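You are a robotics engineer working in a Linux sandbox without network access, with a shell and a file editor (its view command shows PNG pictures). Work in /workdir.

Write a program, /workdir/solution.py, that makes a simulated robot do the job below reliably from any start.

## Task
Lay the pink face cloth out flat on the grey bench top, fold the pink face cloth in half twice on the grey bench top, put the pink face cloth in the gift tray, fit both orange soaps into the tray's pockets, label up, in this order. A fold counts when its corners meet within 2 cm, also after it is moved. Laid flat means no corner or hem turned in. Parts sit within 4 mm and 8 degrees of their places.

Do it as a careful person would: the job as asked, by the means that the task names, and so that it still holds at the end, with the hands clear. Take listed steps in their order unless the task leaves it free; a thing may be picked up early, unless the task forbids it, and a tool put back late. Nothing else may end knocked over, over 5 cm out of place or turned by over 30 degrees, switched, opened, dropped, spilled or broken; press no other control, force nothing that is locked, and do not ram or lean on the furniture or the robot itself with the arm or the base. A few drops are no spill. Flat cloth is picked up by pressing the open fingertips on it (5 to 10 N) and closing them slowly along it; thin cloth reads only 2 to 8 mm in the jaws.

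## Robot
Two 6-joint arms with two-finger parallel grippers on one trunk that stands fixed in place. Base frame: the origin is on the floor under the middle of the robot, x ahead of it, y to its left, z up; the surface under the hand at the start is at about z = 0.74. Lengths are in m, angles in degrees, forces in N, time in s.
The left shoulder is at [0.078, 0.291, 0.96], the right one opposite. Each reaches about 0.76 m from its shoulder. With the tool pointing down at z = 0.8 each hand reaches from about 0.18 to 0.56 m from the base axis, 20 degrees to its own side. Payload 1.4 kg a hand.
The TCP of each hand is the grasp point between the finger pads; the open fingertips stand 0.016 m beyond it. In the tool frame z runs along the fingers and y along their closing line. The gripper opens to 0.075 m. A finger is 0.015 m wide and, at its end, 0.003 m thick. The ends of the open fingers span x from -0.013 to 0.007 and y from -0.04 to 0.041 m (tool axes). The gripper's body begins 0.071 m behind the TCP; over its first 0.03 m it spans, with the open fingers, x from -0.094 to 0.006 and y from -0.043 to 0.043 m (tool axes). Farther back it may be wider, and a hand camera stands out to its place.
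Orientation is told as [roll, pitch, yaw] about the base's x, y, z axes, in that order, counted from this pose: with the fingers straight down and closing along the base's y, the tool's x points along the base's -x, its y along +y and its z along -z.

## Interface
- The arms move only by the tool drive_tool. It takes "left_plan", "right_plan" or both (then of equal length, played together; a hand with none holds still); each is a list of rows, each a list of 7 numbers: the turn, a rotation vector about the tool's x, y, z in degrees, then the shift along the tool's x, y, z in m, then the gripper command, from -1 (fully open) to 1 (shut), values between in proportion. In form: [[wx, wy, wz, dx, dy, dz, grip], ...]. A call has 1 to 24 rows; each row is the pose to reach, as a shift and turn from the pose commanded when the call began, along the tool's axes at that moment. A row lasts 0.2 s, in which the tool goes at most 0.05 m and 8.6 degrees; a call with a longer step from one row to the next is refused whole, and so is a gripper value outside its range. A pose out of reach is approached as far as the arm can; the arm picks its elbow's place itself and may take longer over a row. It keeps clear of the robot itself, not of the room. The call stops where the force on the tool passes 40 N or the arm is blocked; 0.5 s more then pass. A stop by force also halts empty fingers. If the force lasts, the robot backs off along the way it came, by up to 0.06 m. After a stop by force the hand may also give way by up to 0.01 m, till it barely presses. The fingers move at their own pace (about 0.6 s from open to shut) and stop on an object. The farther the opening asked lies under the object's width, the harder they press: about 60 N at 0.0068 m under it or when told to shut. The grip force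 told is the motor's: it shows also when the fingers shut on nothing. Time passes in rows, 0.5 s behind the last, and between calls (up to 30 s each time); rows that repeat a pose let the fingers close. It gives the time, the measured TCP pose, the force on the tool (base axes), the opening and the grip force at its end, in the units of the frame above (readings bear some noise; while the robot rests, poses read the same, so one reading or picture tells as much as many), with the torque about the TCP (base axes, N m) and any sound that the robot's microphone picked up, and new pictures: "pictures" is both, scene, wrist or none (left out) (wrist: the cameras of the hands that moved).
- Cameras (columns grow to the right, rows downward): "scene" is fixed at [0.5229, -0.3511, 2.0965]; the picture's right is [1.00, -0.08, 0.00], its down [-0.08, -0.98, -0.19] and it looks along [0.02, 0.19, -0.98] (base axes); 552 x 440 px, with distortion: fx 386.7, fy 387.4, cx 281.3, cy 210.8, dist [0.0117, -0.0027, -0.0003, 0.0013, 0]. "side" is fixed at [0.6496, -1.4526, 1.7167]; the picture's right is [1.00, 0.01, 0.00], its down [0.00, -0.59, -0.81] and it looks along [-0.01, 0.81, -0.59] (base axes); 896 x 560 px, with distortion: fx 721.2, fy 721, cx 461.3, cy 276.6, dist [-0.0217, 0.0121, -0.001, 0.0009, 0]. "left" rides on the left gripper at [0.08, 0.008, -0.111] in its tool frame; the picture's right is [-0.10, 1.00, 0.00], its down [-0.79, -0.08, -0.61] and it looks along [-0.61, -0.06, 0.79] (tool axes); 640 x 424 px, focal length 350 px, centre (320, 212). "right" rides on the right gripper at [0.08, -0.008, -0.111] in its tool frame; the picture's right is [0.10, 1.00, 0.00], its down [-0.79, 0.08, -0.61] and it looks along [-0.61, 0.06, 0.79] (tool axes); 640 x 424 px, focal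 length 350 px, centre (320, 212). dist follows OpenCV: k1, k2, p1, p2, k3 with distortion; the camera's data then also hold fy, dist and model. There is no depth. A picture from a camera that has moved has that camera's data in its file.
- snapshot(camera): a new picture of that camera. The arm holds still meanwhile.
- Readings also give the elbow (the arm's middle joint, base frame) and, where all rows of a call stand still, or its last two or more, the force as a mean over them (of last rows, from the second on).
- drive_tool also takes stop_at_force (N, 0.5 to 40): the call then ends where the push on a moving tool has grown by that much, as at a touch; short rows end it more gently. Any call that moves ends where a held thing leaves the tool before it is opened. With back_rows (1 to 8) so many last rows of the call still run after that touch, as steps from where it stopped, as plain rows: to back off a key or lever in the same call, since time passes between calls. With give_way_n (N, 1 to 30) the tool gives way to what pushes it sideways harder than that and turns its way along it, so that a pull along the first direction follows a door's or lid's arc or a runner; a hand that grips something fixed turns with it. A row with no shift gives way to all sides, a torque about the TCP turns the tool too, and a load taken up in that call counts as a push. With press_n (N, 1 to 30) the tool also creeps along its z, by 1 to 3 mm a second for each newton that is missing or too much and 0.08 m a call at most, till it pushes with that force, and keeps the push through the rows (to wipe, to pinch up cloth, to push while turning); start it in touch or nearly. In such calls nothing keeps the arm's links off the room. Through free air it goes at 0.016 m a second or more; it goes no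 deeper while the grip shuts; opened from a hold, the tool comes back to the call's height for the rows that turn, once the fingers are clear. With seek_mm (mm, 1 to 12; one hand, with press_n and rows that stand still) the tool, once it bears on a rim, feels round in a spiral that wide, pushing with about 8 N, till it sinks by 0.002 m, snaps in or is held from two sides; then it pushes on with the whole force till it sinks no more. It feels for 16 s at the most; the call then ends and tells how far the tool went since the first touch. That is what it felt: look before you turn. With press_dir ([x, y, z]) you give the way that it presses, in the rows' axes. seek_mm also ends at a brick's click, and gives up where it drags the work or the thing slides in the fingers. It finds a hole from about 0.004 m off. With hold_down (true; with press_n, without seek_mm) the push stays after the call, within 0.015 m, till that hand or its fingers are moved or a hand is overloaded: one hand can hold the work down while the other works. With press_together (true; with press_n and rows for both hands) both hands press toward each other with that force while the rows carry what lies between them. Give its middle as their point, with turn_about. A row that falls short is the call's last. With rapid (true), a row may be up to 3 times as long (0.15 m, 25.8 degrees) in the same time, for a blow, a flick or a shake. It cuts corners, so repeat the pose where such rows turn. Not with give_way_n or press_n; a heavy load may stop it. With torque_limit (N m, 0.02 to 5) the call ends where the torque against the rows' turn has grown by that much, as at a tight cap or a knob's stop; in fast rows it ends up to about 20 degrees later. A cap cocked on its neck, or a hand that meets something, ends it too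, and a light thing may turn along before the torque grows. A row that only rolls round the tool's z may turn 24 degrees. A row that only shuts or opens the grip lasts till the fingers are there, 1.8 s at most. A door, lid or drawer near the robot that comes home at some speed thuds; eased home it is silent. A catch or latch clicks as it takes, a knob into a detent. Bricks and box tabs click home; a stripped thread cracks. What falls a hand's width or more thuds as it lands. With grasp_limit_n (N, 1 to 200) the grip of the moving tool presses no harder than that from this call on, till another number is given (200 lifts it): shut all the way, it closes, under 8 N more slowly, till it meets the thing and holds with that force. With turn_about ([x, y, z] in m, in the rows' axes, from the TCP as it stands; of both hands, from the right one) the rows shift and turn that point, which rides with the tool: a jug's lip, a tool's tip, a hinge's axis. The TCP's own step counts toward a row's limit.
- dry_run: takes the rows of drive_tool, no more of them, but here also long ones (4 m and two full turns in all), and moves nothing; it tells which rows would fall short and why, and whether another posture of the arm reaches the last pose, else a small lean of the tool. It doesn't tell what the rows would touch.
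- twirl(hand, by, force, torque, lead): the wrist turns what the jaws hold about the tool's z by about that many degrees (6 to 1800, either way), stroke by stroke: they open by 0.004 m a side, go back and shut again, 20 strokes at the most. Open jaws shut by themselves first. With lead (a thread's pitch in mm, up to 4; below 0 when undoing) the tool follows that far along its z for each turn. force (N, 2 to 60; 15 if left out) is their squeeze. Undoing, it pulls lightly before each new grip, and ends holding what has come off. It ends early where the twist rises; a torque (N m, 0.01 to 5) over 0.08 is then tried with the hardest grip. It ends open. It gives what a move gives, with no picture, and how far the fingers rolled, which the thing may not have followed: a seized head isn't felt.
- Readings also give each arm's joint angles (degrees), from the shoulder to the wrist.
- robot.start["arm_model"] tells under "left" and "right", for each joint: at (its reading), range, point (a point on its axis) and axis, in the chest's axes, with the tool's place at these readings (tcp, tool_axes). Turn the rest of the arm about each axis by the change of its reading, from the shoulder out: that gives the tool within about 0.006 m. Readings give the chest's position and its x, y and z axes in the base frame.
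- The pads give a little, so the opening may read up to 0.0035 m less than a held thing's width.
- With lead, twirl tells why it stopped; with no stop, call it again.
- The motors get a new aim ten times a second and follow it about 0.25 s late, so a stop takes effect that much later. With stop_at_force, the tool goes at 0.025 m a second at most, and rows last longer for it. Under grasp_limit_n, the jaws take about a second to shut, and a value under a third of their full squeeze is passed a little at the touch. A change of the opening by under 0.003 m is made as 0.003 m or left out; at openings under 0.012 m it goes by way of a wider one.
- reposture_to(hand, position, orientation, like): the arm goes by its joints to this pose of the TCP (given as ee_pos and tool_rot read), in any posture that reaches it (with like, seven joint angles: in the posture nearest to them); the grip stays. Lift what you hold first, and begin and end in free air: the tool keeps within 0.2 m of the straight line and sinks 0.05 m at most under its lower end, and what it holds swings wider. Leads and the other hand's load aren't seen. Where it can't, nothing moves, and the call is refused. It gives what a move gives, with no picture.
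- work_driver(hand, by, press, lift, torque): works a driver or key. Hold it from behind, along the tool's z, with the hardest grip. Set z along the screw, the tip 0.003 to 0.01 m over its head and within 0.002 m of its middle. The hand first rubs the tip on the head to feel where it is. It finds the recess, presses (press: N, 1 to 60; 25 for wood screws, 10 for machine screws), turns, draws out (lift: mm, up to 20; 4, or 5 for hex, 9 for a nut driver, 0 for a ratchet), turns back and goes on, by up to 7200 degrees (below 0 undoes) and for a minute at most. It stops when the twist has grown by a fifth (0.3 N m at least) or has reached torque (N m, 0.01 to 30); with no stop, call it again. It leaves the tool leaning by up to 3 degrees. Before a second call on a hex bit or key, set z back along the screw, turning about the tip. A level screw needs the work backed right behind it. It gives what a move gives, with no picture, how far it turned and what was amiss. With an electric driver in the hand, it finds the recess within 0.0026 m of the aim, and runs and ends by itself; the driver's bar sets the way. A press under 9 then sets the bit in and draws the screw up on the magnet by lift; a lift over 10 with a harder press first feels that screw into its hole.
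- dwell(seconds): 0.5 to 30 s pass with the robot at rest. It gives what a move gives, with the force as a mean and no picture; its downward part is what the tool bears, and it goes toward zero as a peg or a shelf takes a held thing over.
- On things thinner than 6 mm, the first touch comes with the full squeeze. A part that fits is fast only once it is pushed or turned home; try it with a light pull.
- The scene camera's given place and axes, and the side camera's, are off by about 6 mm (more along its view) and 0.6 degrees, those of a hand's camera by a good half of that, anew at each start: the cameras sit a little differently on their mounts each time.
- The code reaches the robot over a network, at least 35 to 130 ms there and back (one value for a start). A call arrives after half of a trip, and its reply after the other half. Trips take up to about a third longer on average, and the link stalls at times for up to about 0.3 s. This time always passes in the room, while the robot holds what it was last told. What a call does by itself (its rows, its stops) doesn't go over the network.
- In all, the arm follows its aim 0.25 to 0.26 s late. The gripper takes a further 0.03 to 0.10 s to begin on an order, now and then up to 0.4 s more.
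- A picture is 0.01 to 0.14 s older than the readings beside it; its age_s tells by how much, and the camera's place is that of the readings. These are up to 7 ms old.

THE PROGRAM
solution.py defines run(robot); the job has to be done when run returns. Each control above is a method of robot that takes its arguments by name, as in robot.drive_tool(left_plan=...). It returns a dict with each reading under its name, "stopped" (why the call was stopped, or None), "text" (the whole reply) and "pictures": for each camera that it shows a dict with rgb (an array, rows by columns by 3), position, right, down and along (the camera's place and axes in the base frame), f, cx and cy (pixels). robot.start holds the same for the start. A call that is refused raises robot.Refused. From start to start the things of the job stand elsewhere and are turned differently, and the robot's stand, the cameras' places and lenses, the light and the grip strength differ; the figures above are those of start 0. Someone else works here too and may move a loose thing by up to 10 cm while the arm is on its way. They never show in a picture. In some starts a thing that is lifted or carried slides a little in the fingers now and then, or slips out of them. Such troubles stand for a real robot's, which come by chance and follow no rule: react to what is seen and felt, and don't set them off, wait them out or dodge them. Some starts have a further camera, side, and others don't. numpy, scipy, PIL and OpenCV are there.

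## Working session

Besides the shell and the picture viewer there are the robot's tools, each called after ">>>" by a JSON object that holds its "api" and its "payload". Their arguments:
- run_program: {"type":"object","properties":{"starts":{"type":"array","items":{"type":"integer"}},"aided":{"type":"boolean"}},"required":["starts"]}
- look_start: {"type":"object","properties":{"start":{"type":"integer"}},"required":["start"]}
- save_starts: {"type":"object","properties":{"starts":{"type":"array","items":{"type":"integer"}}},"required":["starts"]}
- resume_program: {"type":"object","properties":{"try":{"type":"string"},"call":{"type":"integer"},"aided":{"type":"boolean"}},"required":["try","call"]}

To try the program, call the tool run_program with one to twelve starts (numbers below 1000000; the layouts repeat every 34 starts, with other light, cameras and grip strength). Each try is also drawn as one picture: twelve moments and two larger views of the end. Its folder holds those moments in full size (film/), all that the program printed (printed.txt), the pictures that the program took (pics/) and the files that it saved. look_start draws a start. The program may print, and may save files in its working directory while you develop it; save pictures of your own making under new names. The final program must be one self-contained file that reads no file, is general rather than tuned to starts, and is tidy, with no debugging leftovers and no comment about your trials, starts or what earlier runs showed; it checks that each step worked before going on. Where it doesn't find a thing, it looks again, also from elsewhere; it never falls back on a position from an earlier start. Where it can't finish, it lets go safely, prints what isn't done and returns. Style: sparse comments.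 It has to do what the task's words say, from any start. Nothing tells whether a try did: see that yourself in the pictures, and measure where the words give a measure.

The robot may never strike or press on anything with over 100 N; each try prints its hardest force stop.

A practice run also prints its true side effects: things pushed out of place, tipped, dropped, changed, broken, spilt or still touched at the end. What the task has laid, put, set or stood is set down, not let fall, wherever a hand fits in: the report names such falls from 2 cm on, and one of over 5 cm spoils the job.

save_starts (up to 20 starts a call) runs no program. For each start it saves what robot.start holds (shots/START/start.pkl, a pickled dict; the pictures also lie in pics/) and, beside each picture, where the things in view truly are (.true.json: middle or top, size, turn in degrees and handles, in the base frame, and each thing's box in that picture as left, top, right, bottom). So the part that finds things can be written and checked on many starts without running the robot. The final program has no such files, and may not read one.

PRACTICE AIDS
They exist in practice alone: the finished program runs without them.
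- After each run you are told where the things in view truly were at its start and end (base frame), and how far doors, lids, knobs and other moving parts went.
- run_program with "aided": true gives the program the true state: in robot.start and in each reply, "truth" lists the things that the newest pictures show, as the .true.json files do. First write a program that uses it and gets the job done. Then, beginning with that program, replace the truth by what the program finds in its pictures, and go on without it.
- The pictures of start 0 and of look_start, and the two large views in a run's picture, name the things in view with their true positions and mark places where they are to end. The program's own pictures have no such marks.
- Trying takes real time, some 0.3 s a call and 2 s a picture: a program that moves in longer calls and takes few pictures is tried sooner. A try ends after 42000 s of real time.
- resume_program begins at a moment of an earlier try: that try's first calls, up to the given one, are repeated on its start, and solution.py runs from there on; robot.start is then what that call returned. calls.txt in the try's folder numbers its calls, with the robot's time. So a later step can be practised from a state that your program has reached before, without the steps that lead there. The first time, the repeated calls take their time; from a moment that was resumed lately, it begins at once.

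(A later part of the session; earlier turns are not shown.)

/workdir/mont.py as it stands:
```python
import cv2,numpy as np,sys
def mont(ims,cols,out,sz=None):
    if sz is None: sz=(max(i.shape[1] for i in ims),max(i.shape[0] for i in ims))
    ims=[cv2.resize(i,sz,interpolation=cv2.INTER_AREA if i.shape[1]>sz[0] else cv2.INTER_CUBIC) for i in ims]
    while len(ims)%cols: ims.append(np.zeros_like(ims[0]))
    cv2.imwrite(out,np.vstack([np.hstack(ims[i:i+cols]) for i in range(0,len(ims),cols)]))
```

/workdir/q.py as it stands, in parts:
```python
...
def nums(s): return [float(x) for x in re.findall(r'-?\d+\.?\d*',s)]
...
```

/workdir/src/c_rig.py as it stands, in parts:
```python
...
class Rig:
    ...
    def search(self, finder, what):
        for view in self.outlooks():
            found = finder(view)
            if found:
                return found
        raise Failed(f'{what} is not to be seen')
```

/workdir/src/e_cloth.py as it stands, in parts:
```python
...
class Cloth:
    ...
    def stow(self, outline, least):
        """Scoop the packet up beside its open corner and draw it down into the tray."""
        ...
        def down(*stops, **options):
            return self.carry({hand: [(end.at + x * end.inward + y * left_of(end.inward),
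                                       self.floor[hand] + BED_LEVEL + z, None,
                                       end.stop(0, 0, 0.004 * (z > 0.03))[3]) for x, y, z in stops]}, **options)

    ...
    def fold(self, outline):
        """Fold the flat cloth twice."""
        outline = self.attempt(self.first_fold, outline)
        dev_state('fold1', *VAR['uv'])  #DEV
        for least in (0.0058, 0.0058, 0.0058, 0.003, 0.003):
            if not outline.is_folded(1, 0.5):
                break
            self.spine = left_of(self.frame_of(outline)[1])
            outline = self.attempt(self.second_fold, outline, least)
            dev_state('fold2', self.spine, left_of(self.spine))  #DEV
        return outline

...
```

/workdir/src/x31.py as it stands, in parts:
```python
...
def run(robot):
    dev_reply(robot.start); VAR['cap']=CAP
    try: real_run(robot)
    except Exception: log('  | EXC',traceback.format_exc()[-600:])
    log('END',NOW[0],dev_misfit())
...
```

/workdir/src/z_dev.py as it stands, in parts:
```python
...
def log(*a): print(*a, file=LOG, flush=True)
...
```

```bash
cd /workdir; cat > t2.py <<'E'
import re,glob,sys,numpy as np
from q import nums
rows=[]
for f in sorted(glob.glob('runs/0[678]*_start*/log.txt')):
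    t=open(f).read().replace('np.float64','')
    if 'ST fold1' not in t: continue
    parts=t.split('FOLD2\n')
    for k,p in enumerate(parts[1:]):
        p=p.split('STOW\n')[0].split('FOLD1\n')[0]
        prev=[l for l in parts[k].split('\n') if l.startswith('ST fold')]
        if not prev or 'B-A' not in prev[-1]: continue
        n=nums(prev[-1].split('B-A')[1].replace('C-D',''))
        cd=-n[3] if 'fold1' in prev[-1] else -n[2]
        L=p.split('\n')
        pin=[i for i,l in enumerate(L) if l.startswith('  pinch')]
        if not pin: continue
        w=lambda l: float(re.search(r'w=([\d.]+)',l)[1])*1000
        car=[l for l in L[pin[0]:] if l.startswith('  carry')]
        if len(car)<2: continue
        g=[nums(l) for l in L if l.startswith('  gauge')]; lv=[nums(l) for l in L if l.startswith('  LEVEL')]
        if not g or not lv: continue
        e=nums(L[pin[0]].split('e=')[1])[:3]; F=nums(L[pin[0]].split('F=')[1])[:3]; rot=nums(L[pin[0]].split('rot=')[1])[:3]
        st=[l for l in L if l.startswith('ST fold2') and 'max=' in l]
        r=nums(st[0].split('fold2')[1])[:7] if st else [np.nan]*7
        rows.append((f.split('/')[1].replace('_start','_'),k,w(L[pin[0]]),w(car[0]),w(car[1]),cd,g[-1][0],g[-1][1],g[-1][2],lv[-1][1],lv[-1][2],lv[-1][3],e[1],e[2],F[2],rot[0],rot[1],'thin' in p,*r))
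names='w0 w1 w2 cd gin gside glev bench step trim ey ez Fz roll pitch thin Ba Bx Ca Cx Da Dx m'.split()
X=np.array([r[2:] for r in rows],float)
print(len(X))
for r in rows:
    if r[17] or r[1] or r[4]<6.1: print(r[0],r[1],' '.join(f'{n}={v:.1f}' for n,v in zip(names,r[2:])))
print(np.round(np.nanmean(X,0),1)); print(np.round(np.nanstd(X,0),1))
for j in (0,2):
  print(names[j],{n:round(np.corrcoef(X[:,j],X[:,i])[0,1],2) for i,n in enumerate(names[:16])})
print(np.histogram(X[:,2],np.arange(5,9,0.25)))
ok=~np.isnan(X[:,-1])
for nm,y in (('CDa',X[:,18]-X[:,20]),('Da',X[:,20]),('m',X[:,22])):
  print(nm,{n:round(np.corrcoef(y[ok],X[ok,i])[0,1],2) for i,n in enumerate(names[:15])})
E
python3 t2.py
```

```text
138
061_728 0 w0=5.5 w1=5.5 w2=5.5 cd=21.0 gin=-2.4 gside=-1.9 glev=6.7 bench=-1.5 step=4.3 trim=-2.9 ey=3.6 ez=4.1 Fz=14.0 roll=-19.0 pitch=1.0 thin=1.0 Ba=nan Bx=nan Ca=nan Cx=nan Da=nan Dx=nan m=nan
061_728 1 w0=7.7 w1=6.6 w2=6.6 cd=16.0 gin=-1.2 gside=-0.4 glev=6.8 bench=-1.4 step=4.3 trim=-2.9 ey=7.2 ez=3.1 Fz=14.0 roll=-18.0 pitch=-0.0 thin=0.0 Ba=-16.0 Bx=2.0 Ca=-10.0 Cx=0.0 Da=16.0 Dx=1.0 m=32.0
062_694 0 w0=6.3 w1=5.9 w2=5.9 cd=23.0 gin=2.2 gside=-0.6 glev=6.9 bench=-1.3 step=4.4 trim=-2.8 ey=6.2 ez=3.4 Fz=13.0 roll=-18.0 pitch=-0.0 thin=0.0 Ba=-12.0 Bx=0.0 Ca=-8.0 Cx=4.0 Da=1.0 Dx=5.0 m=14.0
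063_682 0 w0=7.8 w1=5.9 w2=5.9 cd=4.0 gin=2.5 gside=-0.3 glev=7.1 bench=-1.9 step=4.6 trim=-2.6 ey=11.5 ez=3.6 Fz=16.0 roll=-17.0 pitch=-1.0 thin=0.0 Ba=-9.0 Bx=1.0 Ca=-10.0 Cx=6.0 Da=2.0 Dx=7.0 m=13.0
063_694 0 w0=6.7 w1=5.9 w2=5.2 cd=12.0 gin=-0.7 gside=-0.3 glev=6.7 bench=-1.4 step=4.2 trim=-3.0 ey=8.2 ez=2.3 Fz=14.0 roll=-18.0 pitch=-1.0 thin=1.0 Ba=nan Bx=nan Ca=nan Cx=nan Da=nan Dx=nan m=nan
063_694 1 w0=7.0 w1=6.3 w2=6.3 cd=9.0 gin=1.0 gside=-0.1 glev=6.6 bench=-1.3 step=4.1 trim=-3.1 ey=7.9 ez=1.8 Fz=14.0 roll=-18.0 pitch=-0.0 thin=0.0 Ba=-11.0 Bx=4.0 Ca=-10.0 Cx=4.0 Da=6.0 Dx=9.0 m=18.0
063_704 0 w0=7.4 w1=4.3 w2=4.3 cd=15.0 gin=-1.8 gside=-0.6 glev=5.4 bench=0.1 step=2.9 trim=-4.4 ey=9.3 ez=3.8 Fz=14.0 roll=-16.0 pitch=0.0 thin=1.0 Ba=nan Bx=nan Ca=nan Cx=nan Da=nan Dx=nan m=nan
063_704 1 w0=7.0 w1=6.6 w2=6.2 cd=10.0 gin=-2.7 gside=-0.9 glev=5.4 bench=-0.1 step=2.9 trim=-4.4 ey=7.7 ez=3.2 Fz=13.0 roll=-16.0 pitch=0.0 thin=0.0 Ba=-9.0 Bx=7.0 Ca=-8.0 Cx=6.0 Da=2.0 Dx=12.0 m=12.0
068_713 0 w0=6.5 w1=5.9 w2=5.8 cd=15.0 gin=4.2 gside=0.4 glev=6.7 bench=-0.3 step=4.3 trim=-3.0 ey=7.3 ez=3.5 Fz=15.0 roll=-18.0 pitch=-1.0 thin=1.0 Ba=nan Bx=nan Ca=nan Cx=nan Da=nan Dx=nan m=nan
068_713 1 w0=8.5 w1=6.7 w2=6.7 cd=7.0 gin=3.6 gside=-1.9 glev=6.9 bench=-0.4 step=4.4 trim=-2.8 ey=7.2 ez=3.7 Fz=15.0 roll=-18.0 pitch=-1.0 thin=0.0 Ba=-7.0 Bx=-4.0 Ca=-7.0 Cx=-1.0 Da=7.0 Dx=14.0 m=22.0
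068_715 0 w0=6.7 w1=6.2 w2=6.0 cd=11.0 gin=1.2 gside=0.4 glev=6.1 bench=-0.2 step=3.6 trim=-3.6 ey=8.7 ez=3.2 Fz=14.0 roll=-17.0 pitch=-1.0 thin=0.0 Ba=-12.0 Bx=-4.0 Ca=-8.0 Cx=-2.0 Da=7.0 Dx=-2.0 m=18.0
074_756 0 w0=6.1 w1=5.8 w2=5.5 cd=14.0 gin=1.6 gside=0.8 glev=6.5 bench=-0.6 step=4.1 trim=-3.2 ey=9.8 ez=3.3 Fz=13.0 roll=-17.0 pitch=-1.0 thin=1.0 Ba=nan Bx=nan Ca=nan Cx=nan Da=nan Dx=nan m=nan
074_756 1 w0=7.2 w1=6.7 w2=6.4 cd=7.0 gin=-0.6 gside=-2.5 glev=6.4 bench=-0.7 step=3.9 trim=-3.4 ey=8.8 ez=3.3 Fz=14.0 roll=-17.0 pitch=-1.0 thin=0.0 Ba=-6.0 Bx=-7.0 Ca=-3.0 Cx=-3.0 Da=10.0 Dx=-5.0 m=15.0
075_795 0 w0=7.4 w1=6.2 w2=5.9 cd=10.0 gin=2.3 gside=0.5 glev=7.4 bench=-0.1 step=4.9 trim=-2.3 ey=10.3 ez=4.5 Fz=14.0 roll=-18.0 pitch=-0.0 thin=0.0 Ba=-6.0 Bx=-6.0 Ca=-6.0 Cx=-6.0 Da=14.0 Dx=-7.0 m=20.0
080_877 0 w0=6.4 w1=6.1 w2=5.4 cd=15.0 gin=-0.0 gside=0.3 glev=6.4 bench=-0.9 step=3.9 trim=-3.3 ey=8.7 ez=2.9 Fz=14.0 roll=-17.0 pitch=-0.0 thin=1.0 Ba=nan Bx=nan Ca=nan Cx=nan Da=nan Dx=nan m=nan
080_877 1 w0=7.0 w1=6.4 w2=6.1 cd=8.0 gin=-1.2 gside=-0.4 glev=6.6 bench=-1.3 step=4.1 trim=-3.1 ey=6.6 ez=2.6 Fz=14.0 roll=-18.0 pitch=-0.0 thin=0.0 Ba=-11.0 Bx=1.0 Ca=-9.0 Cx=3.0 Da=5.0 Dx=2.0 m=16.0
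080_886 0 w0=7.4 w1=6.0 w2=6.0 cd=15.0 gin=1.2 gside=1.3 glev=7.4 bench=-1.5 step=4.9 trim=-2.2 ey=9.9 ez=5.1 Fz=16.0 roll=-18.0 pitch=-1.0 thin=0.0 Ba=-13.0 Bx=-2.0 Ca=-12.0 Cx=-2.0 Da=-8.0 Dx=5.0 m=13.0
081_937 0 w0=6.0 w1=5.7 w2=5.7 cd=20.0 gin=2.7 gside=2.8 glev=7.5 bench=-0.1 step=5.1 trim=-2.0 ey=7.0 ez=6.1 Fz=15.0 roll=-18.0 pitch=1.0 thin=1.0 Ba=nan Bx=nan Ca=nan Cx=nan Da=nan Dx=nan m=nan
081_937 1 w0=7.6 w1=6.9 w2=6.9 cd=17.0 gin=-0.1 gside=-0.4 glev=7.5 bench=-0.3 step=5.1 trim=-2.1 ey=9.4 ez=5.2 Fz=15.0 roll=-18.0 pitch=0.0 thin=0.0 Ba=-16.0 Bx=4.0 Ca=-18.0 Cx=8.0 Da=-10.0 Dx=14.0 m=20.0
081_942 0 w0=6.6 w1=6.0 w2=5.2 cd=16.0 gin=-0.4 gside=-0.7 glev=5.6 bench=0.1 step=3.2 trim=-4.2 ey=9.4 ez=2.8 Fz=11.0 roll=-16.0 pitch=1.0 thin=1.0 Ba=nan Bx=nan Ca=nan Cx=nan Da=nan Dx=nan m=nan
081_942 1 w0=6.8 w1=6.4 w2=6.2 cd=14.0 gin=0.8 gside=3.3 glev=6.0 bench=0.0 step=3.6 trim=-3.7 ey=10.7 ez=2.9 Fz=11.0 roll=-16.0 pitch=0.0 thin=0.0 Ba=-12.0 Bx=3.0 Ca=-11.0 Cx=8.0 Da=-3.0 Dx=23.0 m=23.0
[  7.5   6.6   6.4  13.8   0.6  -0.1   6.6  -0.6   4.1  -3.1   8.7   3.5
  14.1 -17.3  -0.4   0.1 -11.1  -1.7 -10.6   0.9   1.4   5.4  17.5]
[0.6 0.4 0.4 4.  1.8 1.7 0.5 0.7 0.5 0.6 1.3 0.8 1.  0.7 0.6 0.2 3.6 5.2
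 4.  5.7 6.1 6.  4.3]
w0 {'w0': np.float64(1.0), 'w1': np.float64(0.68), 'w2': np.float64(0.67), 'cd': np.float64(-0.28), 'gin': np.float64(0.1), 'gside': np.float64(-0.01), 'glev': np.float64(0.04), 'bench': np.float64(-0.07), 'step': np.float64(0.04), 'trim': np.float64(0.03), 'ey': np.float64(0.2), 'ez': np.float64(-0.07), 'Fz': np.float64(0.1), 'roll': np.float64(-0.0), 'pitch': np.float64(-0.03), 'thin': np.float64(-0.47)}
w2 {'w0': np.float64(0.67), 'w1': np.float64(0.88), 'w2': np.float64(1.0), 'cd': np.float64(-0.14), 'gin': np.float64(0.08), 'gside': np.float64(-0.05), 'glev': np.float64(0.1), 'bench': np.float64(-0.04), 'step': np.float64(0.12), 'trim': np.float64(0.11), 'ey': np.float64(0.06), 'ez': np.float64(-0.05), 'Fz': np.float64(0.07), 'roll': np.float64(-0.08), 'pitch': np.float64(-0.13), 'thin': np.float64(-0.68)}
(array([ 2,  1,  3,  4, 23, 25, 63,  8,  4,  3,  1,  0,  0,  0,  0]), array([5.  , 5.25, 5.5 , 5.75, 6.  , 6.25, 6.5 , 6.75, 7.  , 7.25, 7.5 ,
       7.75, 8.  , 8.25, 8.5 , 8.75]))
CDa {'w0': np.float64(-0.02), 'w1': np.float64(-0.07), 'w2': np.float64(-0.0), 'cd': np.float64(0.34), 'gin': np.float64(-0.17), 'gside': np.float64(0.23), 'glev': np.float64(-0.02), 'bench': np.float64(-0.12), 'step': np.float64(-0.04), 'trim': np.float64(-0.04), 'ey': np.float64(-0.07), 'ez': np.float64(-0.07), 'Fz': np.float64(-0.17), 'roll': np.float64(-0.01), 'pitch': np.float64(-0.03)}
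Da {'w0': np.float64(0.1), 'w1': np.float64(0.01), 'w2': np.float64(-0.03), 'cd': np.float64(-0.41), 'gin': np.float64(0.08), 'gside': np.float64(-0.16), 'glev': np.float64(-0.17), 'bench': np.float64(0.19), 'step': np.float64(-0.17), 'trim': np.float64(-0.17), 'ey': np.float64(-0.11), 'ez': np.float64(-0.13), 'Fz': np.float64(0.07), 'roll': np.float64(0.08), 'pitch': np.float64(0.01)}
m {'w0': np.float64(0.07), 'w1': np.float64(0.17), 'w2': np.float64(0.1), 'cd': np.float64(-0.11), 'gin': np.float64(0.13), 'gside': np.float64(-0.21), 'glev': np.float64(0.12), 'bench': np.float64(0.01), 'step': np.float64(0.14), 'trim': np.float64(0.14), 'ey': np.float64(0.01), 'ez': np.float64(0.11), 'Fz': np.float64(0.02), 'roll': np.float64(-0.06), 'pitch': np.float64(0.03)}
```

```bash
cd /workdir; for r in 061_start728 063_start694 063_start704 068_start713 074_start756 080_start877 081_start937; do echo $r; grep -B3 -A5 "NOTE thin" runs/$r/log.txt | grep -v LOOK | sed 's/p=.*F=/F=/' | cut -c1-110; done; cat src/c_rig.py
```

```text
061_start728
  LEVEL l layers=2 bench=-1.5 step=4.3 trim=-2.9
  pinch   t=144 l F=[-1.  2. 14.] w=0.0055 ff=57.4
  carry   t=145 l F=[-1.  1. -4.] w=0.0055 ff=57.9
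NOTE thin 0.0055
  carry   t=146 l F=[ 1.  0. -5.] w=0.0055 ff=57.7
  carry   t=148 l F=[ 1. -1. -5.] w=0.0601 ff=0.1
ST fold2 B-A[-17, 0] C-D[-16, -9] z [3, 12, 14, 3] A [47, -452] D [310, -431] top 23 t=152
FOLD2
063_start694
  pinch   t=144 l F=[-1.  3. 14.] w=0.0067 ff=32.6
  carry   t=145 l F=[-2.  1. -4.] w=0.0059 ff=28.5
  carry   t=147 l F=[-8.  4. -0.] w=0.0052 ff=58.7
NOTE thin 0.0052
  carry   t=149 l F=[ 2. -0.  2.] w=0.0052 ff=57.6
  carry   t=151 l F=[ 6. -2. -1.] w=0.0599 ff=0.1
ST fold2 B-A[-13, 5] C-D[-9, -15] z [3, 17, 11, 3] A [6, -473] D [269, -450] top 24 t=155
FOLD2
063_start704
  LEVEL l layers=2 bench=0.1 step=2.9 trim=-4.4
  pinch   t=197 l F=[-1.  4. 14.] w=0.0074 ff=23.4
  carry   t=199 l F=[ 1.  0. -4.] w=0.0043 ff=58.1
NOTE thin 0.0043
  carry   t=200 l F=[ 0.  1. -4.] w=0.0043 ff=57.9
  carry   t=202 l F=[ 1. -1. -4.] w=0.0597 ff=0.1
ST fold2 B-A[-8, 6] C-D[-10, -8] z [3, 10, 11, 6] A [20, -479] D [285, -470] top 15 t=205
FOLD2
068_start713
  pinch   t=157 l F=[ 0.  4. 15.] w=0.0065 ff=52.4
  carry   t=158 l F=[-1.  1. -3.] w=0.0059 ff=51.5
  carry   t=161 l F=[-8.  4. -0.] w=0.0058 ff=52.3
NOTE thin 0.0058
  carry   t=163 l F=[ 0. -0.  3.] w=0.0058 ff=51.7
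  carry   t=164 l F=[ 4. -1. -3.] w=0.0601 ff=0.0
ST fold2 B-A[-9, -5] C-D[-7, -14] z [3, 12, 8, 3] A [24, -466] D [285, -444] top 23 t=168
FOLD2
074_start756
  LEVEL l layers=2 bench=-0.6 step=4.1 trim=-3.2
  pinch   t=149 l F=[-0.  4. 13.] w=0.0061 ff=57.0
  carry   t=150 l F=[-1.  1. -3.] w=0.0058 ff=56.6
NOTE thin 0.0058
  carry   t=151 l F=[-4.  1. -1.] w=0.0055 ff=56.7
  carry   t=153 l F=[ 7. -2. -2.] w=0.0603 ff=0.0
ST fold2 B-A[-5, -7] C-D[-7, -6] z [3, 6, 10, 3] A [-6, -474] D [259, -456] top 23 t=156
FOLD2
080_start877
  pinch   t=160 l F=[ 1.  4. 14.] w=0.0064 ff=36.5
  carry   t=161 l F=[-0.  0. -4.] w=0.0061 ff=34.6
  carry   t=163 l F=[-8.  4. -0.] w=0.0054 ff=58.8
NOTE thin 0.0054
  carry   t=165 l F=[ 0. -0.  4.] w=0.0054 ff=58.7
  carry   t=167 l F=[ 6. -1. -3.] w=0.0598 ff=0.0
ST fold2 B-A[-12, 1] C-D[-8, -7] z [3, 11, 12, 3] A [1, -468] D [264, -460] top 22 t=170
FOLD2
081_start937
  LEVEL l layers=2 bench=-0.1 step=5.1 trim=-2.0
  pinch   t=188 l F=[-1.  3. 15.] w=0.006 ff=53.8
  carry   t=189 l F=[ 0.  1. -4.] w=0.0057 ff=53.9
NOTE thin 0.0057
  carry   t=190 l F=[-1.  1. -2.] w=0.0057 ff=53.9
  carry   t=192 l F=[ 8. -1. -2.] w=0.0598 ff=0.1
ST fold2 B-A[-17, 4] C-D[-17, -12] z [3, 11, 11, 5] A [-10, -497] D [255, -486] top 19 t=196
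FOLD2
# ---------------------------------------------------------------- motion

class Arm:
    """What one arm was told, what it is meant to do, and how it lags."""

    def __init__(self, pose, width):
        self.sent = self.goal = pose
        self.width = width
        self.adrift = False
        self.side = np.zeros(6)
        self.lead = np.array([-FRICTION, FRICTION])
        self.mounts = []
        self.grey = None


class Rig:
    """Moves the hands through absolute poses, leading each joint by its friction."""

    def __init__(self, robot):
        self.robot = robot
        self.reply = robot.start
        self.scene = None, None
        self.has_side = 'side' in self.reply.get('pictures', {})
        self.arms = {h: Arm(self.pose(h), 0.0 if self.squeeze(h) > 3 else self.width(h)) for h in HANDS}
        for hand in HANDS:
            if hand in self.reply.get('pictures', {}):
                self.hand_view(hand)

    def pose(self, hand):
        R = Rot.from_euler('xyz', self.reply[hand + '_tool_rot'], degrees=True).as_matrix() @ DOWN
        return np.array(self.reply[hand + '_ee_pos'], float), R

    def width(self, hand):
        return self.reply[hand + '_width']

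    def squeeze(self, hand):
        return self.reply[hand + '_finger_force']

    def aims(self, hand, poses, push):
        arm = self.arms[hand]
        before, aims = inverse(hand, *arm.goal), []
        for p, R, width in poses:
            q = inverse(hand, p, R)
            if q is not None and before is not None:
                arm.side = np.clip(arm.side + (q - before) / math.radians(0.25), -1, 1)
                lead = arm.lead.mean(0) + arm.side * (arm.lead[1] - arm.lead[0]) / 2
                if push:
                    lead = lead - push * forward(hand, q)[2][2] / STIFFNESS
                p, R, _ = forward(hand, q + lead)
            aims.append((p, R, width))
            before = q
        return aims

    @staticmethod
    def subdivide(starts, paths, step, degrees):
        rows, now = {h: [] for h in paths}, dict(starts)
        for stops in zip(*paths.values()):
            legs, count = {}, 1
            for hand, stop in zip(paths, stops):
                p0, R0, w0 = now[hand]
                now[hand] = p, R, w = [old if new is None else new for old, new in zip(now[hand], stop)]
                legs[hand] = p0, R0, w0, p - p0, turn_between(R0, R), w - w0
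                count = max(count, math.ceil(norm(p - p0) / step - 1e-6),
                            math.ceil(math.degrees(norm(legs[hand][4])) / degrees - 1e-6))
            for hand, (p0, R0, w0, dp, dr, dw) in legs.items():
                rows[hand] += [(p0 + f * dp, R0 @ turn_of(f * dr), w0 + f * dw)
                               for f in np.arange(1, count + 1) / count]
        return rows

    def plans(self, rows):
        plans = {}
        for hand, poses in rows.items():
            (p0, R0), before = self.arms[hand].sent, np.zeros(3)
            plan = plans[hand + '_plan'] = []
            for p, R, width in poses:
                turn = np.degrees(turn_between(R0, R))
                before = min((turn, turn - 360 * unit(turn)), key=lambda t: norm(t - before))
                plan.append(np.r_[before, R0.T @ (p - p0), np.clip(round(1 - 2 * width / SPAN, 4), -1, 1)].tolist())
        return plans

    def feasible(self, rows):
        sparse = {h: r[::-math.ceil(len(r) / 24)][::-1] for h, r in rows.items()}
        text = self.robot.dry_run(**self.plans(sparse))['text']
        if 'fall short' in text: log('  | DRY', text[:200])  #DEV
        return 'fall short' not in text

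    def move(self, paths, step=0.03, push=0.0, hold=0, check=False, pictures=None, **options):
        """Play paths of (position, orientation, opening), None keeping a value; True if not cut short."""
        arms = {h: self.arms[h] for h in paths}
        sides = {h: a.side for h, a in arms.items()}
        pace = 3 if options.get('rapid') else 1
        poses = self.subdivide({h: (*a.goal, a.width) for h, a in arms.items()}, paths, step, 7.5 * pace)
        aims = {h: self.aims(h, poses[h], push) for h in arms}
        rows = self.subdivide({h: (*a.sent, a.width) for h, a in arms.items()}, aims, 0.049 * pace, 8.4 * pace)
        if check and not self.feasible(rows):
            for hand, arm in arms.items():
                arm.side = sides[hand]
            return False
        rows = {h: r + r[-1:] * hold for h, r in rows.items()}
        left = len(next(iter(rows.values())))
        while left:
            done = min(left, 24)
            extra = {'pictures': pictures} if pictures and done == left else {}
            self.reply = self.robot.drive_tool(**self.plans({h: r[:done] for h, r in rows.items()}),
                                               **options, **extra)
            dev_reply(self.reply)  #DEV
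            short = re.findall(r'out of reach.*?row (\d+).*?short by ([\d.]+) m', self.reply['text'])
            if short:
                done = min(int(row) for row, _ in short)
            for hand, arm in arms.items():
                *arm.sent, arm.width = rows[hand][done - 1]
                arm.adrift |= bool(short)
            if self.reply['stopped'] or any(float(by) > 0.003 for _, by in short):
                for hand, arm in arms.items():
                    arm.goal, arm.side = self.pose(hand), np.zeros(6)
                    if self.reply['stopped']:
                        arm.sent, arm.adrift = arm.goal, True
                return False
            rows, left = {h: r[done:] for h, r in rows.items()}, left - done
        for hand, arm in arms.items():
            arm.goal = poses[hand][-1][:2]
        return True

    def stay(self, hands, rows=1, **options):
        return self.move({h: [(None, None, None)] * rows for h in hands}, **options)

    def grip(self, hands, width, **options):
        return self.move({h: [(None, None, width)] for h in hands}, **options)

    def travel(self, goals, width=None, then=None, **options):
        """Go to poses through free air along the joints' own arcs, and on through `then`."""
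        paths = {}
        for hand, goal in goals.items():
            q0, q1 = inverse(hand, *self.arms[hand].goal), inverse(hand, *goal)
            paths[hand] = [(*goal, width)] if q0 is None else (q0, q1)
        count = 1
        for hand, ends in paths.items():
            if len(ends) == 2:
                (p0, R0), (p1, R1) = self.arms[hand].goal, goals[hand]
                count = max(count, math.ceil(norm(p1 - p0) / 0.037),
                            math.ceil(math.degrees(norm(turn_between(R0, R1))) / 7))
        for hand, ends in paths.items():
            if len(ends) == 2:
                floor = min(self.arms[hand].goal[0][2], goals[hand][0][2])
                steps = [forward(hand, ends[0] + (ends[1] - ends[0]) * k / count)[:2] for k in range(1, count + 1)]
                paths[hand] = [(np.r_[p[:2], max(p[2], floor)], R, width) for p, R in steps]
            else:
                paths[hand] = ends * count
            paths[hand] += then[hand] if then else []
        return self.move(paths, step=0.044, check=True, **options)

    def settle(self, hands, within=0.002, tries=3, **options):
        """Work off what the joints' friction has left of the error."""
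        for _ in range(tries):
            astray = []
            for hand in hands:
                arm, now = self.arms[hand], self.pose(hand)
                if norm(now[0] - arm.goal[0]) < within and norm(turn_between(now[1], arm.goal[1])) < 0.02:
                    continue
                wanted, reached = inverse(hand, *arm.goal), inverse(hand, *now)
                if wanted is None or reached is None:
                    continue
                astray.append(hand)
                for j, error in enumerate(wanted - reached):
                    if abs(error) > math.radians(0.07):
                        if abs(arm.side[j]) > 0.9:
                            arm.lead[int(arm.side[j] > 0), j] += 0.9 * error
                        arm.side[j] = math.copysign(1, error)
                arm.lead = np.clip(arm.lead, np.array([-FRICTION, FRICTION]) - 0.025,
                                   np.array([-FRICTION, FRICTION]) + 0.025)
            if not astray:
                break
            self.stay(hands, 2, **options)

    def rise(self, hands, height, width=None):
        """Straight up until the fingertips are that high."""
        paths = {}
        for hand in hands:
            p, R = self.arms[hand].goal
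            end = tips(p, R)
            if end[2] < BENCH + height - 0.002:
                paths[hand] = [(*leaning(hand, end[:2], height, R), width)]
        return self.move(paths) if paths else True

    def park(self, hands=HANDS):
        """Out of the way at the sides, with open fingers."""
        goals = {}
        for hand in hands:
            R = tool(55 * SIGN[hand])
            goal = over((0.21, 0.53 * SIGN[hand]), 0.17, R), R
            if norm(self.arms[hand].goal[0] - goal[0]) > 0.01:
                goals[hand] = goal
        self.rise(goals, 0.1)
        if goals and not self.travel(goals, SPAN):
            for hand in goals:
                self.arms[hand].adrift = True
        for hand, (p, R) in goals.items():
            arm = self.arms[hand]
            if arm.adrift:
                rpy = Rot.from_matrix(R @ DOWN).as_euler('xyz', degrees=True)
                try:
                    self.reply = self.robot.reposture_to(hand=hand, position=p.tolist(), orientation=rpy.tolist())
                except self.robot.Refused:
                    continue
                dev_show(self, hand, 'reposture')  #DEV
                arm.sent = arm.goal = self.pose(hand) if self.reply['stopped'] else (p, R)
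                arm.side, arm.adrift = np.zeros(6), False

    def hand_view(self, hand):
        """The hand camera's picture in the last reply, placed by the fingertips that it shows."""
        if hand not in self.reply.get('pictures', {}):
            self.stay([hand], pictures='wrist')
        arm, view = self.arms[hand], View(self.reply['pictures'][hand])
        p, R = self.pose(hand)
        if self.width(hand) > 0.035 and self.squeeze(hand) < 2:
            error = view.mount_error(p, R, self.width(hand))
            if error is not None:
                arm.mounts.append(error)
        if arm.mounts:
            view.at = view.at + R @ np.median(arm.mounts, 0)
        view.hide_gripper(p, R, self.width(hand))
        view.balance()
        return view

    def fixed_view(self, camera='scene'):
        reply = self.robot.snapshot(camera=camera)
        dev_reply(reply)  #DEV
        view = View(reply['pictures'][camera])
        ahead = [[0.3, -0.3, BENCH], [0.75, -0.3, BENCH], [0.75, 0.35, BENCH], [0.3, 0.35, BENCH]]
        region = cv2.fillConvexPoly(np.zeros_like(view.seen), view.pixels(ahead).astype(np.int32), 1)
        view.balance(region > 0)
        return view

    def outlooks(self):
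        """Views of the bench: the scene camera's first, then those from elsewhere."""
        self.park()
        if self.scene[0] is not self.reply:
            self.scene = self.reply, self.fixed_view()
        yield self.scene[1]
        yield self.fixed_view()
        if self.has_side:
            yield self.fixed_view('side')
        for y in (0.25, 0.0):
            for hand in HANDS:
                R = tool(0, 55)
                if self.travel({hand: leaning(hand, (0.4, y * SIGN[hand]), 0.4, R)}, hold=1, pictures='wrist'):
                    view = self.hand_view(hand)
                    self.park()
                    yield view

    def search(self, finder, what):
        for view in self.outlooks():
            found = finder(view)
            if found:
                return found
        raise Failed(f'{what} is not to be seen')
```

```bash
cd /workdir; cat > t3.py <<'E'
import re,glob,sys,numpy as np
from q import nums
for f in sorted(glob.glob('runs/0[3-8]*_start*/log.txt')):
    t=open(f).read().replace('np.float64','')
    parts=t.split('FOLD2\n')
    for k,p in enumerate(parts[1:]):
        p=p.split('STOW')[0].split('FOLD1\n')[0]
        L=p.split('\n')
        pin=[i for i,l in enumerate(L) if l.startswith('  pinch')]
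        if not pin: continue
        ws=[(float(m[1])*1000,float(m[2])) for l in L[pin[0]:] if l.startswith(('  pinch','  carry')) for m in [re.search(r'w=([\d.]+) ff=([\d.]+)',l)] if m and float(m[1])<0.015]
        if ws and min(w for w,_ in ws)<5.95 and 'thin' not in p:
            st=[l for l in L if l.startswith(('ST fold2','GAPS'))]
            print(f.split('/')[1],k,' '.join(f'{w:.1f}/{F:.0f}' for w,F in ws),st[0][:90] if st else '')
E
python3 t3.py; grep -h BITE runs/08*/log.txt | awk '{print $5*1000}' | sort -n | uniq -c | tr '\n' ';'
```

```text
031_start4 0 6.5/22 6.3/20 4.3/54 4.0/53 4.0/53 4.0/53 4.0/53 4.0/53 4.0/53 4.0/53 4.0/53 4.0/52 4.0/53 4.0/53 4.0/53 4.0/53 4.0/53 4.0/53 4.0/53 4.0/53 4.0/53 4.0/53 4.0/53 4.0/53 4.0/53 ST fold2 B[10, 7] C[7, 4] D[-2, 39] max=39 z [3, 9, 21, 35] A [441, 12] top 47 t=173
038_start19 0 8.3/24 6.6/15 5.4/8 5.3/7 5.3/7 ST fold2 B[0, -15] C[-2, 56] D[-24, 97] max=114 z [3, 13, 31, 27] A [486, 3] top 72 t=199
038_start4 0 7.0/16 5.7/9 5.5/9 5.5/8 5.5/8 5.5/8 5.5/8 5.5/8 5.5/9 5.5/8 ST fold2 B[5, -12] C[19, 6] D[0, 13] max=25 z [3, 7, 8, 22] A [462, 59] top 40 t=179
039_start3 0 6.9/21 4.8/9 4.4/8 4.2/7 4.2/7 4.2/7 4.2/7 4.2/7 ST fold2 B[-12, -6] C[11, -3] D[13, 35] max=48 z [3, 9, 11, 17] A [518, -31] top 48 t=320
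040_start13 2 6.2/27 4.2/54 4.2/54 3.9/54 3.9/54 3.9/54 3.9/54 3.9/54 ST fold2 B[-11, -16] C[13, -3] D[6, 7] max=29 z [3, 5, 11, 21] A [465, 59] top 42 t=267
040_start16 1 6.4/25 6.2/23 6.0/22 5.2/54 5.2/54 5.2/54 5.2/54 5.2/54 ST fold2 B[-1, -10] C[-1, -12] D[-8, 3] max=17 z [3, 8, 16, 24] A [475, 12] top 38 t=182
040_start21 2 7.2/22 6.8/19 6.1/16 4.3/58 4.3/58 4.3/58 4.3/58 4.0/58 ST fold2 B[-4, -7] C[12, -7] D[9, 7] max=19 z [3, 9, 18, 20] A [454, 22] top 37 t=222
041_start12 3 6.0/17 4.4/53 4.4/53 4.4/53 4.4/53 4.4/53 4.4/53 4.4/53 ST fold2 B[-9, 12] C[-11, 1] D[2, 10] max=16 z [3, 8, 13, 32] A [105, -515] top 41 t=339
057_start344 1 8.0/50 6.5/42 5.9/39 5.9/40 5.9/40 5.9/39 5.9/40 5.9/40 ST fold2 B[-4, -5] C[-2, -1] D[12, 0] max=17 z [3, 8, 25, 23] A [-22, -490] top 43 t=202
058_start217 0 6.6/28 6.3/26 5.9/25 5.9/26 5.9/26 5.9/25 5.9/26 5.9/26 ST fold2 B[-13, -1] C[-14, 0] D[-5, 10] max=14 z [3, 6, 16, 24] A [56, -451] top 44 t=173
062_start694 0 6.3/37 5.9/36 5.9/35 5.9/35 5.9/35 5.9/35 5.9/35 5.9/35 ST fold2 B[-12, 0] C[-8, 4] D[1, 5] max=14 z [3, 7, 20, 26] A [5, -461] top 45 t=166
063_start682 0 7.8/47 5.9/37 5.9/36 5.9/36 5.9/36 5.9/36 5.9/37 5.9/36 ST fold2 B[-9, 1] C[-10, 6] D[2, 7] max=13 z [3, 12, 25, 23] A [34, -457] top 44 t=163
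075_start795 0 7.4/50 6.2/44 5.9/43 5.9/43 5.9/42 5.9/42 5.9/42 5.9/42 ST fold2 B[-6, -6] C[-6, -6] D[14, -7] max=20 z [3, 7, 14, 24] A [29, -463] top 45 t=190
      1 2.8;      3 3.6;      4 3.7;      2 3.8;      3 3.9;      5 4;      2 4.1;      2 4.2;      1 4.3;      1 4.5;      1 4.6;      1 4.7;      5 4.8;      3 4.9;      2 5;      1 5.1;      1 5.3;      1 5.5;      1 6;      2 6.3;      1 6.4;      1 6.5;      1 6.8;      1 7.2;
```

```bash
cd /workdir; sed -i 's/for least in (0.0058, 0.0058, 0.0058, 0.003, 0.003):/for least in (0.0049, 0.0049, 0.0049, 0.003, 0.003):/' src/e_cloth.py; for r in 081_start927 081_start921; do awk '/^FOLD1/,/^FOLD2/' runs/$r/log.txt | grep -v "^  carry\|^  touch" | cut -c1-170; done
```

```text
FOLD1
  sight left [ 6. -4.] [  2. -14.] 0.96
  sight right [-5.  1.] [  4. -19.] 0.91
  sight left [-2.  2.] [  8. -18.] 0.96
  sight right [ 1. -3.] [ -1. -18.] 0.91
  level left 2.0 0.6
  level right -0.5 -0.6
  sight left [1. 6.] [  6. -16.] 0.97
  gauge l in=0.7 side=-5.2 level=2.3
  sight right [0. 9.] [  0. -21.] 0.85
  gauge r in=6.1 side=-5.9 level=-0.0
NOTE again
  sight left [2. 3.] [  5. -12.] 0.95
  gauge l in=-1.6 side=-2.9 level=2.1
  sight right [2. 2.] [ -5. -16.] 0.87
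  gauge r in=-0.1 side=0.3 level=-0.1
  LEVEL l layers=1 bench=3.1 step=1.3 trim=-3.2
  LEVEL r layers=1 bench=1.9 step=1.7 trim=-2.7
  pinch   t=122 l p=[0.344 0.359 0.76 ] e=[-6.8 -0.4  3.1] rot=[  6. -14. -88.] F=[-6. -1. 16.] w=0.0048 ff=11.5
  pinch   t=122 r p=[0.353 0.133 0.755] e=[-1.4  4.1  2.5] rot=[-10. -38.  99.] F=[-6. -5. 10.] w=0.0036 ff=51.5
BITE left 35 -26 0.0048
BITE right 35 21 0.0036
  sight left [-4. -8.] [ 7. -9.] 0.94
  sight right [-7. -3.] [ -3. -14.] 0.97
  ASIDE 24 [-8. -3.] 0
TR lay L tip [343, 323, 58] C [331, 341, 71] D [458, 360, 3] sh [3, -9] | R tip [352, 105, 62] B [350, 91, 67] A [471, 95, 3] sh [-10, -14] top 80
  sight left [-4. -6.] [ 3. -9.] 0.96
  sight right [ 2. -7.] [-10. -15.] 0.98
  ASIDE 18 [-6. -7.] -2
  SPAN [np.float64(133.5), np.float64(146.2)] 0
TR lay L tip [389, 321, 68] C [378, 340, 81] D [458, 360, 3] sh [-1, -11] | R tip [395, 101, 67] B [393, 88, 73] A [471, 95, 3] sh [-9, -16] top 90
  sight left [ 0. -3.] [ -1. -11.] 0.97
  sight right [ 1. -4.] [ -8. -17.] 0.96
  ASIDE 17 [-5. -6.] -2
  SPAN [np.float64(123.1), np.float64(140.9)] 0
TR lay L tip [392, 318, 68] C [381, 338, 81] D [458, 360, 3] sh [-1, -11] | R tip [407, 99, 67] B [406, 86, 73] A [471, 95, 3] sh [-8, -16] top 90
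  sight left [-1. -2.] [ -1. -11.] 0.97
  sight right [ 4. -3.] [ -7. -16.] 0.98
  ASIDE 12 [-4. -5.] -2
  SPAN [np.float64(120.2), np.float64(141.0)] 0
TR lay L tip [415, 318, 45] C [404, 336, 57] D [457, 360, 3] sh [-2, -11] | R tip [429, 95, 42] B [426, 81, 47] A [471, 94, 3] sh [-4, -16] top 66
  sight left [-2.  0.] [ -2. -11.] 0.97
  sight right [-1. -3.] [ -3. -16.] 0.98
  ASIDE 11 [-2. -5.] -1
  SPAN [np.float64(118.7), np.float64(137.8)] 0
TR lay L tip [409, 320, 40] C [399, 336, 53] D [457, 359, 3] sh [-4, -10] | R tip [442, 98, 39] B [442, 84, 45] A [472, 94, 3] sh [-5, -15] top 62
ST prepat1 B-A[15, -8] C-D[-11, -10] z [3, 11, 28, 3] A [471, 94] D [462, 358] top 28 t=148
ST patted1 B-A[15, -8] C-D[11, -12] z [3, 8, 13, 3] A [471, 96] D [460, 362] top 22 t=159
LOOK t=167/300 area=0.51 angles=[98, 104, 97, 94] open=0.51 top=0.762 oc=[[0.45, 0.386, 0.743], [0.461, 0.375, 0.753], [0.483, 0.114, 0.748], [0.468, 0.121, 0.743]]
ST fold1 B-A[15, -8] C-D[11, -12] z [3, 8, 13, 3] A [471, 96] D [460, 362] top 22 t=167
FOLD2
FOLD1
  sight left [1. 4.] [ -8. -22.] 0.96
  sight right [0. 1.] [-18.   7.] 0.96
  sight left [-2.  3.] [ -7. -18.] 0.95
  sight right [ 1. -2.] [-18.   8.] 0.96
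  level left 1.8 -0.2
  level right -3.5 3.8
  sight left [-1.  1.] [ -9. -15.] 0.93
  gauge l in=1.9 side=-0.8 level=2.9
  sight right [-1.  1.] [-17.   6.] 0.95
  gauge r in=2.8 side=-1.9 level=2.6
  LEVEL l layers=1 bench=2.3 step=2.1 trim=-2.3
  LEVEL r layers=1 bench=6.3 step=1.8 trim=-2.7
  pinch   t=125 l p=[0.326 0.269 0.759] e=[-7.1 -1.5  2.9] rot=[  8. -14. -91.] F=[-7.  1. 14.] w=0.0048 ff=15.4
  pinch   t=125 r p=[0.321 0.057 0.763] e=[-9.2 -0.6  2.8] rot=[ -7. -14.  93.] F=[-6. -5. 10.] w=0.0065 ff=17.2
BITE left 38 -22 0.0048
BITE right 39 21 0.0065
  sight left [-7. 11.] [-10. -14.] 0.93
  sight right [15.  4.] [-18.   7.] 0.96
  ASIDE -1 [11.  4.] 3
TR lay L tip [320, 242, 60] C [314, 266, 65] D [446, 298, 3] sh [-17, -11] | R tip [322, 39, 64] B [328, 12, 59] A [468, 34, 3] sh [-2, 10] top 76
  sight left [-1.  4.] [-17. -11.] 0.94
  sight right [2. 3.] [-3. 10.] 0.98
  ASIDE -4 [7. 6.] 5
  SPAN [np.float64(132.3), np.float64(143.6)] 0
TR lay L tip [364, 245, 70] C [358, 267, 74] D [446, 298, 3] sh [-18, -9] | R tip [387, 43, 74] B [392, 17, 68] A [468, 34, 3] sh [0, 13] top 86
  sight left [-1.  3.] [-18.  -9.] 0.91
  sight right [0. 1.] [-1. 13.] 0.98
  ASIDE -5 [8. 6.] 6
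  SPAN [np.float64(131.6), np.float64(137.8)] 0
TR lay L tip [367, 249, 70] C [360, 271, 74] D [446, 298, 3] sh [-19, -8] | R tip [395, 45, 75] B [399, 20, 68] A [468, 34, 3] sh [0, 13] top 86
  sight left [-1.  5.] [-19.  -9.] 0.94
  sight right [ 1. -2.] [-1. 13.] 0.98
  ASIDE -6 [11.  4.] 5
  SPAN [np.float64(121.1), np.float64(129.7)] 0
TR lay L tip [396, 251, 46] C [389, 273, 51] D [446, 298, 3] sh [-20, -9] | R tip [420, 47, 49] B [424, 21, 42] A [468, 34, 3] sh [1, 13] top 63
  sight left [-1.  6.] [-19.  -9.] 0.95
  sight right [ 0. -2.] [ 0. 13.] 0.98
  ASIDE -7 [11.  3.] 6
  SPAN [np.float64(121.0), np.float64(129.0)] 0
TR lay L tip [394, 252, 40] C [387, 273, 45] D [446, 298, 3] sh [-21, -8] | R tip [425, 47, 44] B [429, 22, 38] A [468, 34, 3] sh [1, 13] top 57
ST prepat1 B-A[4, -15] C-D[15, -12] z [3, 15, 12, 3] A [465, 36] D [469, 293] top 22 t=152
ST patted1 B-A[5, -13] C-D[16, -12] z [3, 11, 12, 3] A [466, 35] D [469, 293] top 22 t=164
LOOK t=170/308 area=0.52 angles=[99, 118, 88, 100] open=0.51 top=0.762 oc=[[0.46, 0.3, 0.743], [0.476, 0.288, 0.752], [0.47, 0.029, 0.751], [0.465, 0.042, 0.743]]
ST fold1 B-A[5, -13] C-D[16, -12] z [3, 11, 12, 3] A [466, 35] D [469, 293] top 22 t=170
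FOLD2
```

```bash
cd /workdir; cat mm.py; ls runs/081_start921/; ls runs/081_start921/pics | tail -60 | tr '\n' ' '; awk '/^STOW/,/^BED/' runs/081_start921/log.txt | cut -c1-170
```

```text
import cv2,sys
from mont import mont
ims=[]
for a in sys.argv[2:]:
    run,*ns=a.split(',')
    for n in ns:
        import glob
        f=glob.glob(f'runs/{run}/pics/{n}*.png')[0]; im=cv2.imread(f)
        if 'scene' in f:
            import numpy as np
            h=cv2.cvtColor(im,cv2.COLOR_BGR2LAB)[...,1].astype(int); h=cv2.blur(h.astype(np.float32),(15,15)); y,x=np.unravel_index(h.argmax(),h.shape)
            im=cv2.resize(cv2.getRectSubPix(im,(150,100),(float(x),float(y))),(640,424),interpolation=cv2.INTER_CUBIC)
        elif 'side' not in f: im=im[::-1,::-1].copy()
        cv2.putText(im,run[4:]+' '+n,(3,24),0,0.8,(0,0,255),2); ims.append(im)
mont(ims,int(sys.argv[1]),'v/m0.png',(400,265))
calls.txt
film
film.png
log.txt
pics
printed.txt
shots.json
solution.py
184_left.json 184_left.png 188_scene.json 188_scene.png 190_right.json 190_right.png 192_right.json 192_right.png 197_right.json 197_right.png 203_right.json 203_right.png 205_right.json 205_right.png 211_scene.json 211_scene.png 216_right.json 216_right.png 221_right.json 221_right.png 226_scene.json 226_scene.png 228_right.json 228_right.png 230_right.json 230_right.png 233_right.json 233_right.png 235_right.json 235_right.png 238_right.json 238_right.png 243_right.json 243_right.png 248_right.json 248_right.png 249_right.json 249_right.png 252_right.json 252_right.png 256_scene.json 256_scene.png 258_right.json 258_right.png 261_right.json 261_right.png 266_right.json 266_right.png 268_right.json 268_right.png 271_right.json 271_right.png 276_right.json 276_right.png 281_right.json 281_right.png 282_right.json 282_right.png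 285_right.json 285_right.png STOW
  plans [(17, 12, 180), (38, 34, 270)]
  tray [ 10.651 -11.836  -2.304] {'rough': 1.46, 'tray': [1.0]}
  sight right [6. 1.] [-18.   7.] 0.97
  sight right [3. 0.] [-12.   8.] 0.97
  touch   t=248 r p=[0.455 0.056 0.771] e=[-0.2 -1.1  1.3] rot=[ 16. -11.  -0.] F=[6. 5. 8.] w=0.0714 ff=0.0
  level right -0.2 3.6
  touch   t=252 r p=[0.454 0.059 0.77 ] e=[-0.3 -0.   6.5] rot=[  6. -12.   2.] F=[ 3.  3. 10.] w=0.0714 ff=0.1
  sight right [-9.  4.] [-9.  8.] 0.91
  gauge r in=-4.7 side=0.3 level=13.0
  LEVEL r layers=4 bench=6.1 step=12.0 trim=2.4
  pinch   t=257 r p=[0.458 0.084 0.769] e=[ 4.4 -1.1 12.2] rot=[44. -8. -6.] F=[-6. -7. 15.] w=0.0101 ff=49.2
ST held B[-6, -7] C[-20, 1] D[-10, 3] max=20 z [5, 14, 34, 33] A [67, -488] top 44 t=258
  carry   t=261 r p=[0.456 0.113 0.928] e=[ 4.  -2.  -6.8] rot=[43. -9. -6.] F=[-0. -1. -3.] w=0.0095 ff=46.2
  carry   t=265 r p=[ 0.525 -0.264  0.951] e=[ 2.  -2.2  3.5] rot=[ 43. -10. -55.] F=[-2.  0. -2.] w=0.0088 ff=42.4
  tray now [-0.261  0.519 -0.987] {'rough': 0.63, 'tray': (0.63, 0.5574934661701739)}
  carry   t=269 r p=[ 0.51  -0.318  0.814] e=[ 2.1 -1.4  0.3] rot=[ 43. -10. -56.] F=[1. 1. 3.] w=0.0088 ff=43.2
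  carry   t=271 r p=[ 0.507 -0.328  0.796] e=[2.3 0.7 2.8] rot=[ 34. -11. -54.] F=[-6.  1.  2.] w=0.0088 ff=42.7
ST down B[-2, -10] C[-12, 1] D[-4, 0] max=15 z [22, 37, 62, 56] A [165, -594] top 62 t=272
  carry   t=274 r p=[ 0.487 -0.346  0.79 ] e=[ 1.8  0.3 -1.2] rot=[ 10. -12. -51.] F=[-8.  1.  0.] w=0.0664 ff=0.0
  carry   t=276 r p=[ 0.485 -0.347  0.838] e=[-0.1 -0.5 -0.1] rot=[ 10. -12. -51.] F=[-1. -0. -3.] w=0.0666 ff=0.0
LOOK t=280/537 area=0.26 angles=[116, 112, 103, 98] open=0.26 top=0.789 oc=[[0.511, -0.352, 0.771], [0.503, -0.368, 0.759], [0.499, -0.365, 0.748], [0.505, -0.345, 0.748]
ST stow B[-18, -11] C[-17, -16] D[0, -9] max=23 z [8, 8, 19, 31] A [149, -593] top 49 t=280
BED along -69.0 85.0 across -85.0 57.0 area 0.261 overhang -0.013 tray [ 0.479 -0.282]
```

```bash
cd /workdir; python3 - <<'E'
import glob,re,subprocess
args=[]
for r in ['081_start921','081_start923','081_start925','081_start930','081_start933','081_start935','081_start937','081_start940','081_start942','080_start877','080_start879','080_start886']:
    ps=sorted(glob.glob(f'runs/{r}/pics/*.png')); names=[p.split('/')[-1][:-4] for p in ps]
    # the scene picture while carrying is followed by 'down' and 'released' pictures
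    calls=open(f'runs/{r}/calls.txt').read().split('\n')
    log=open(f'runs/{r}/log.txt').read()
    t=float(re.findall(r'ST down.*t=(\d+)',log)[-1])
    best=None
    for l in calls:
        m=re.match(r'\s*(\d+)\D+?([\d.]+) s',l)
    print(r,t,calls[200][:100])
E
```

```text
081_start921 272.0 201 286.4 s drive_tool
081_start923 258.0 201 262.9 s drive_tool
081_start925 223.0 201 261.3 s drive_tool
081_start930 260.0 201 274.0 s drive_tool
081_start933 264.0 201 264.3 s drive_tool
081_start935 234.0 201 265.7 s drive_tool
081_start937 295.0 201 260.8 s snapshot
081_start940 243.0 201 276.0 s drive_tool
081_start942 309.0 201 270.6 s drive_tool
080_start877 265.0 201 265.3 s dry_run
080_start879 239.0 201 273.9 s drive_tool
080_start886 249.0 201 295.0 s snapshot
```

```bash
cd /workdir; cat > pk.py <<'E'
import glob,re,subprocess,sys
def after(r,pat,k=1,cam='right'):
    calls={int(l.split()[0]):float(l.split()[1]) for l in open(f'runs/{r}/calls.txt') if l.split() and l.split()[0].isdigit()}
    t=float(re.findall(pat+r'.*t=(\d+)',open(f'runs/{r}/log.txt').read())[-1])
    ns=[int(p.split('/')[-1][:3]) for p in sorted(glob.glob(f'runs/{r}/pics/*_{cam}.png'))]
    return [n for n in ns if calls.get(n,0)>t-0.6][k]
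if __name__=='__main__':
    args=[]
    for r in ['081_start921','081_start923','081_start925','081_start930','081_start933','081_start935','081_start937','081_start940','081_start942','080_start877','080_start879','080_start886']:
        args.append(f"{r},{after(r,'ST down'):03d}_right"); print(r,re.findall('ST stow.*',open(f'runs/{r}/log.txt').read())[-1][:70])
    subprocess.run(['python3','mm.py','4',*args])
E
python3 pk.py
```

```text
081_start921 ST stow B[-18, -11] C[-17, -16] D[0, -9] max=23 z [8, 8, 19, 31] A [14
081_start923 ST stow B[-15, -6] C[-15, -7] D[1, -19] max=21 z [7, 12, 18, 29] A [-3
081_start925 ST stow B[-10, 3] C[-9, -1] D[6, -7] max=19 z [8, 8, 24, 28] A [-97, -
081_start930 ST stow B[-10, -4] C[-8, -6] D[7, -4] max=17 z [8, 8, 17, 28] A [-320,
081_start933 ST stow B[-13, 6] C[-14, 3] D[-10, 0] max=14 z [8, 8, 19, 33] A [8, -5
081_start935 ST stow B[-13, -2] C[-14, 1] D[-2, 1] max=14 z [8, 8, 16, 31] A [505, 
081_start937 ST stow B[-30, 2] C[-34, 2] D[-36, 7] max=36 z [14, 9, 14, 31] A [-127
081_start940 ST stow B[-12, 5] C[-12, 8] D[-6, 4] max=15 z [8, 8, 17, 29] A [-52, -
081_start942 ST stow B[-2, -4] C[-10, -1] D[1, 11] max=17 z [8, 13, 23, 44] A [-326
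080_start877 ST stow B[-12, 2] C[-10, 3] D[9, -6] max=22 z [8, 9, 19, 26] A [-112, 
080_start879 ST stow B[-11, 4] C[-10, 14] D[5, 1] max=20 z [9, 10, 18, 27] A [-529,
080_start886 ST stow B[-13, -4] C[-11, -12] D[-8, -10] max=16 z [8, 8, 16, 26] A [-
```

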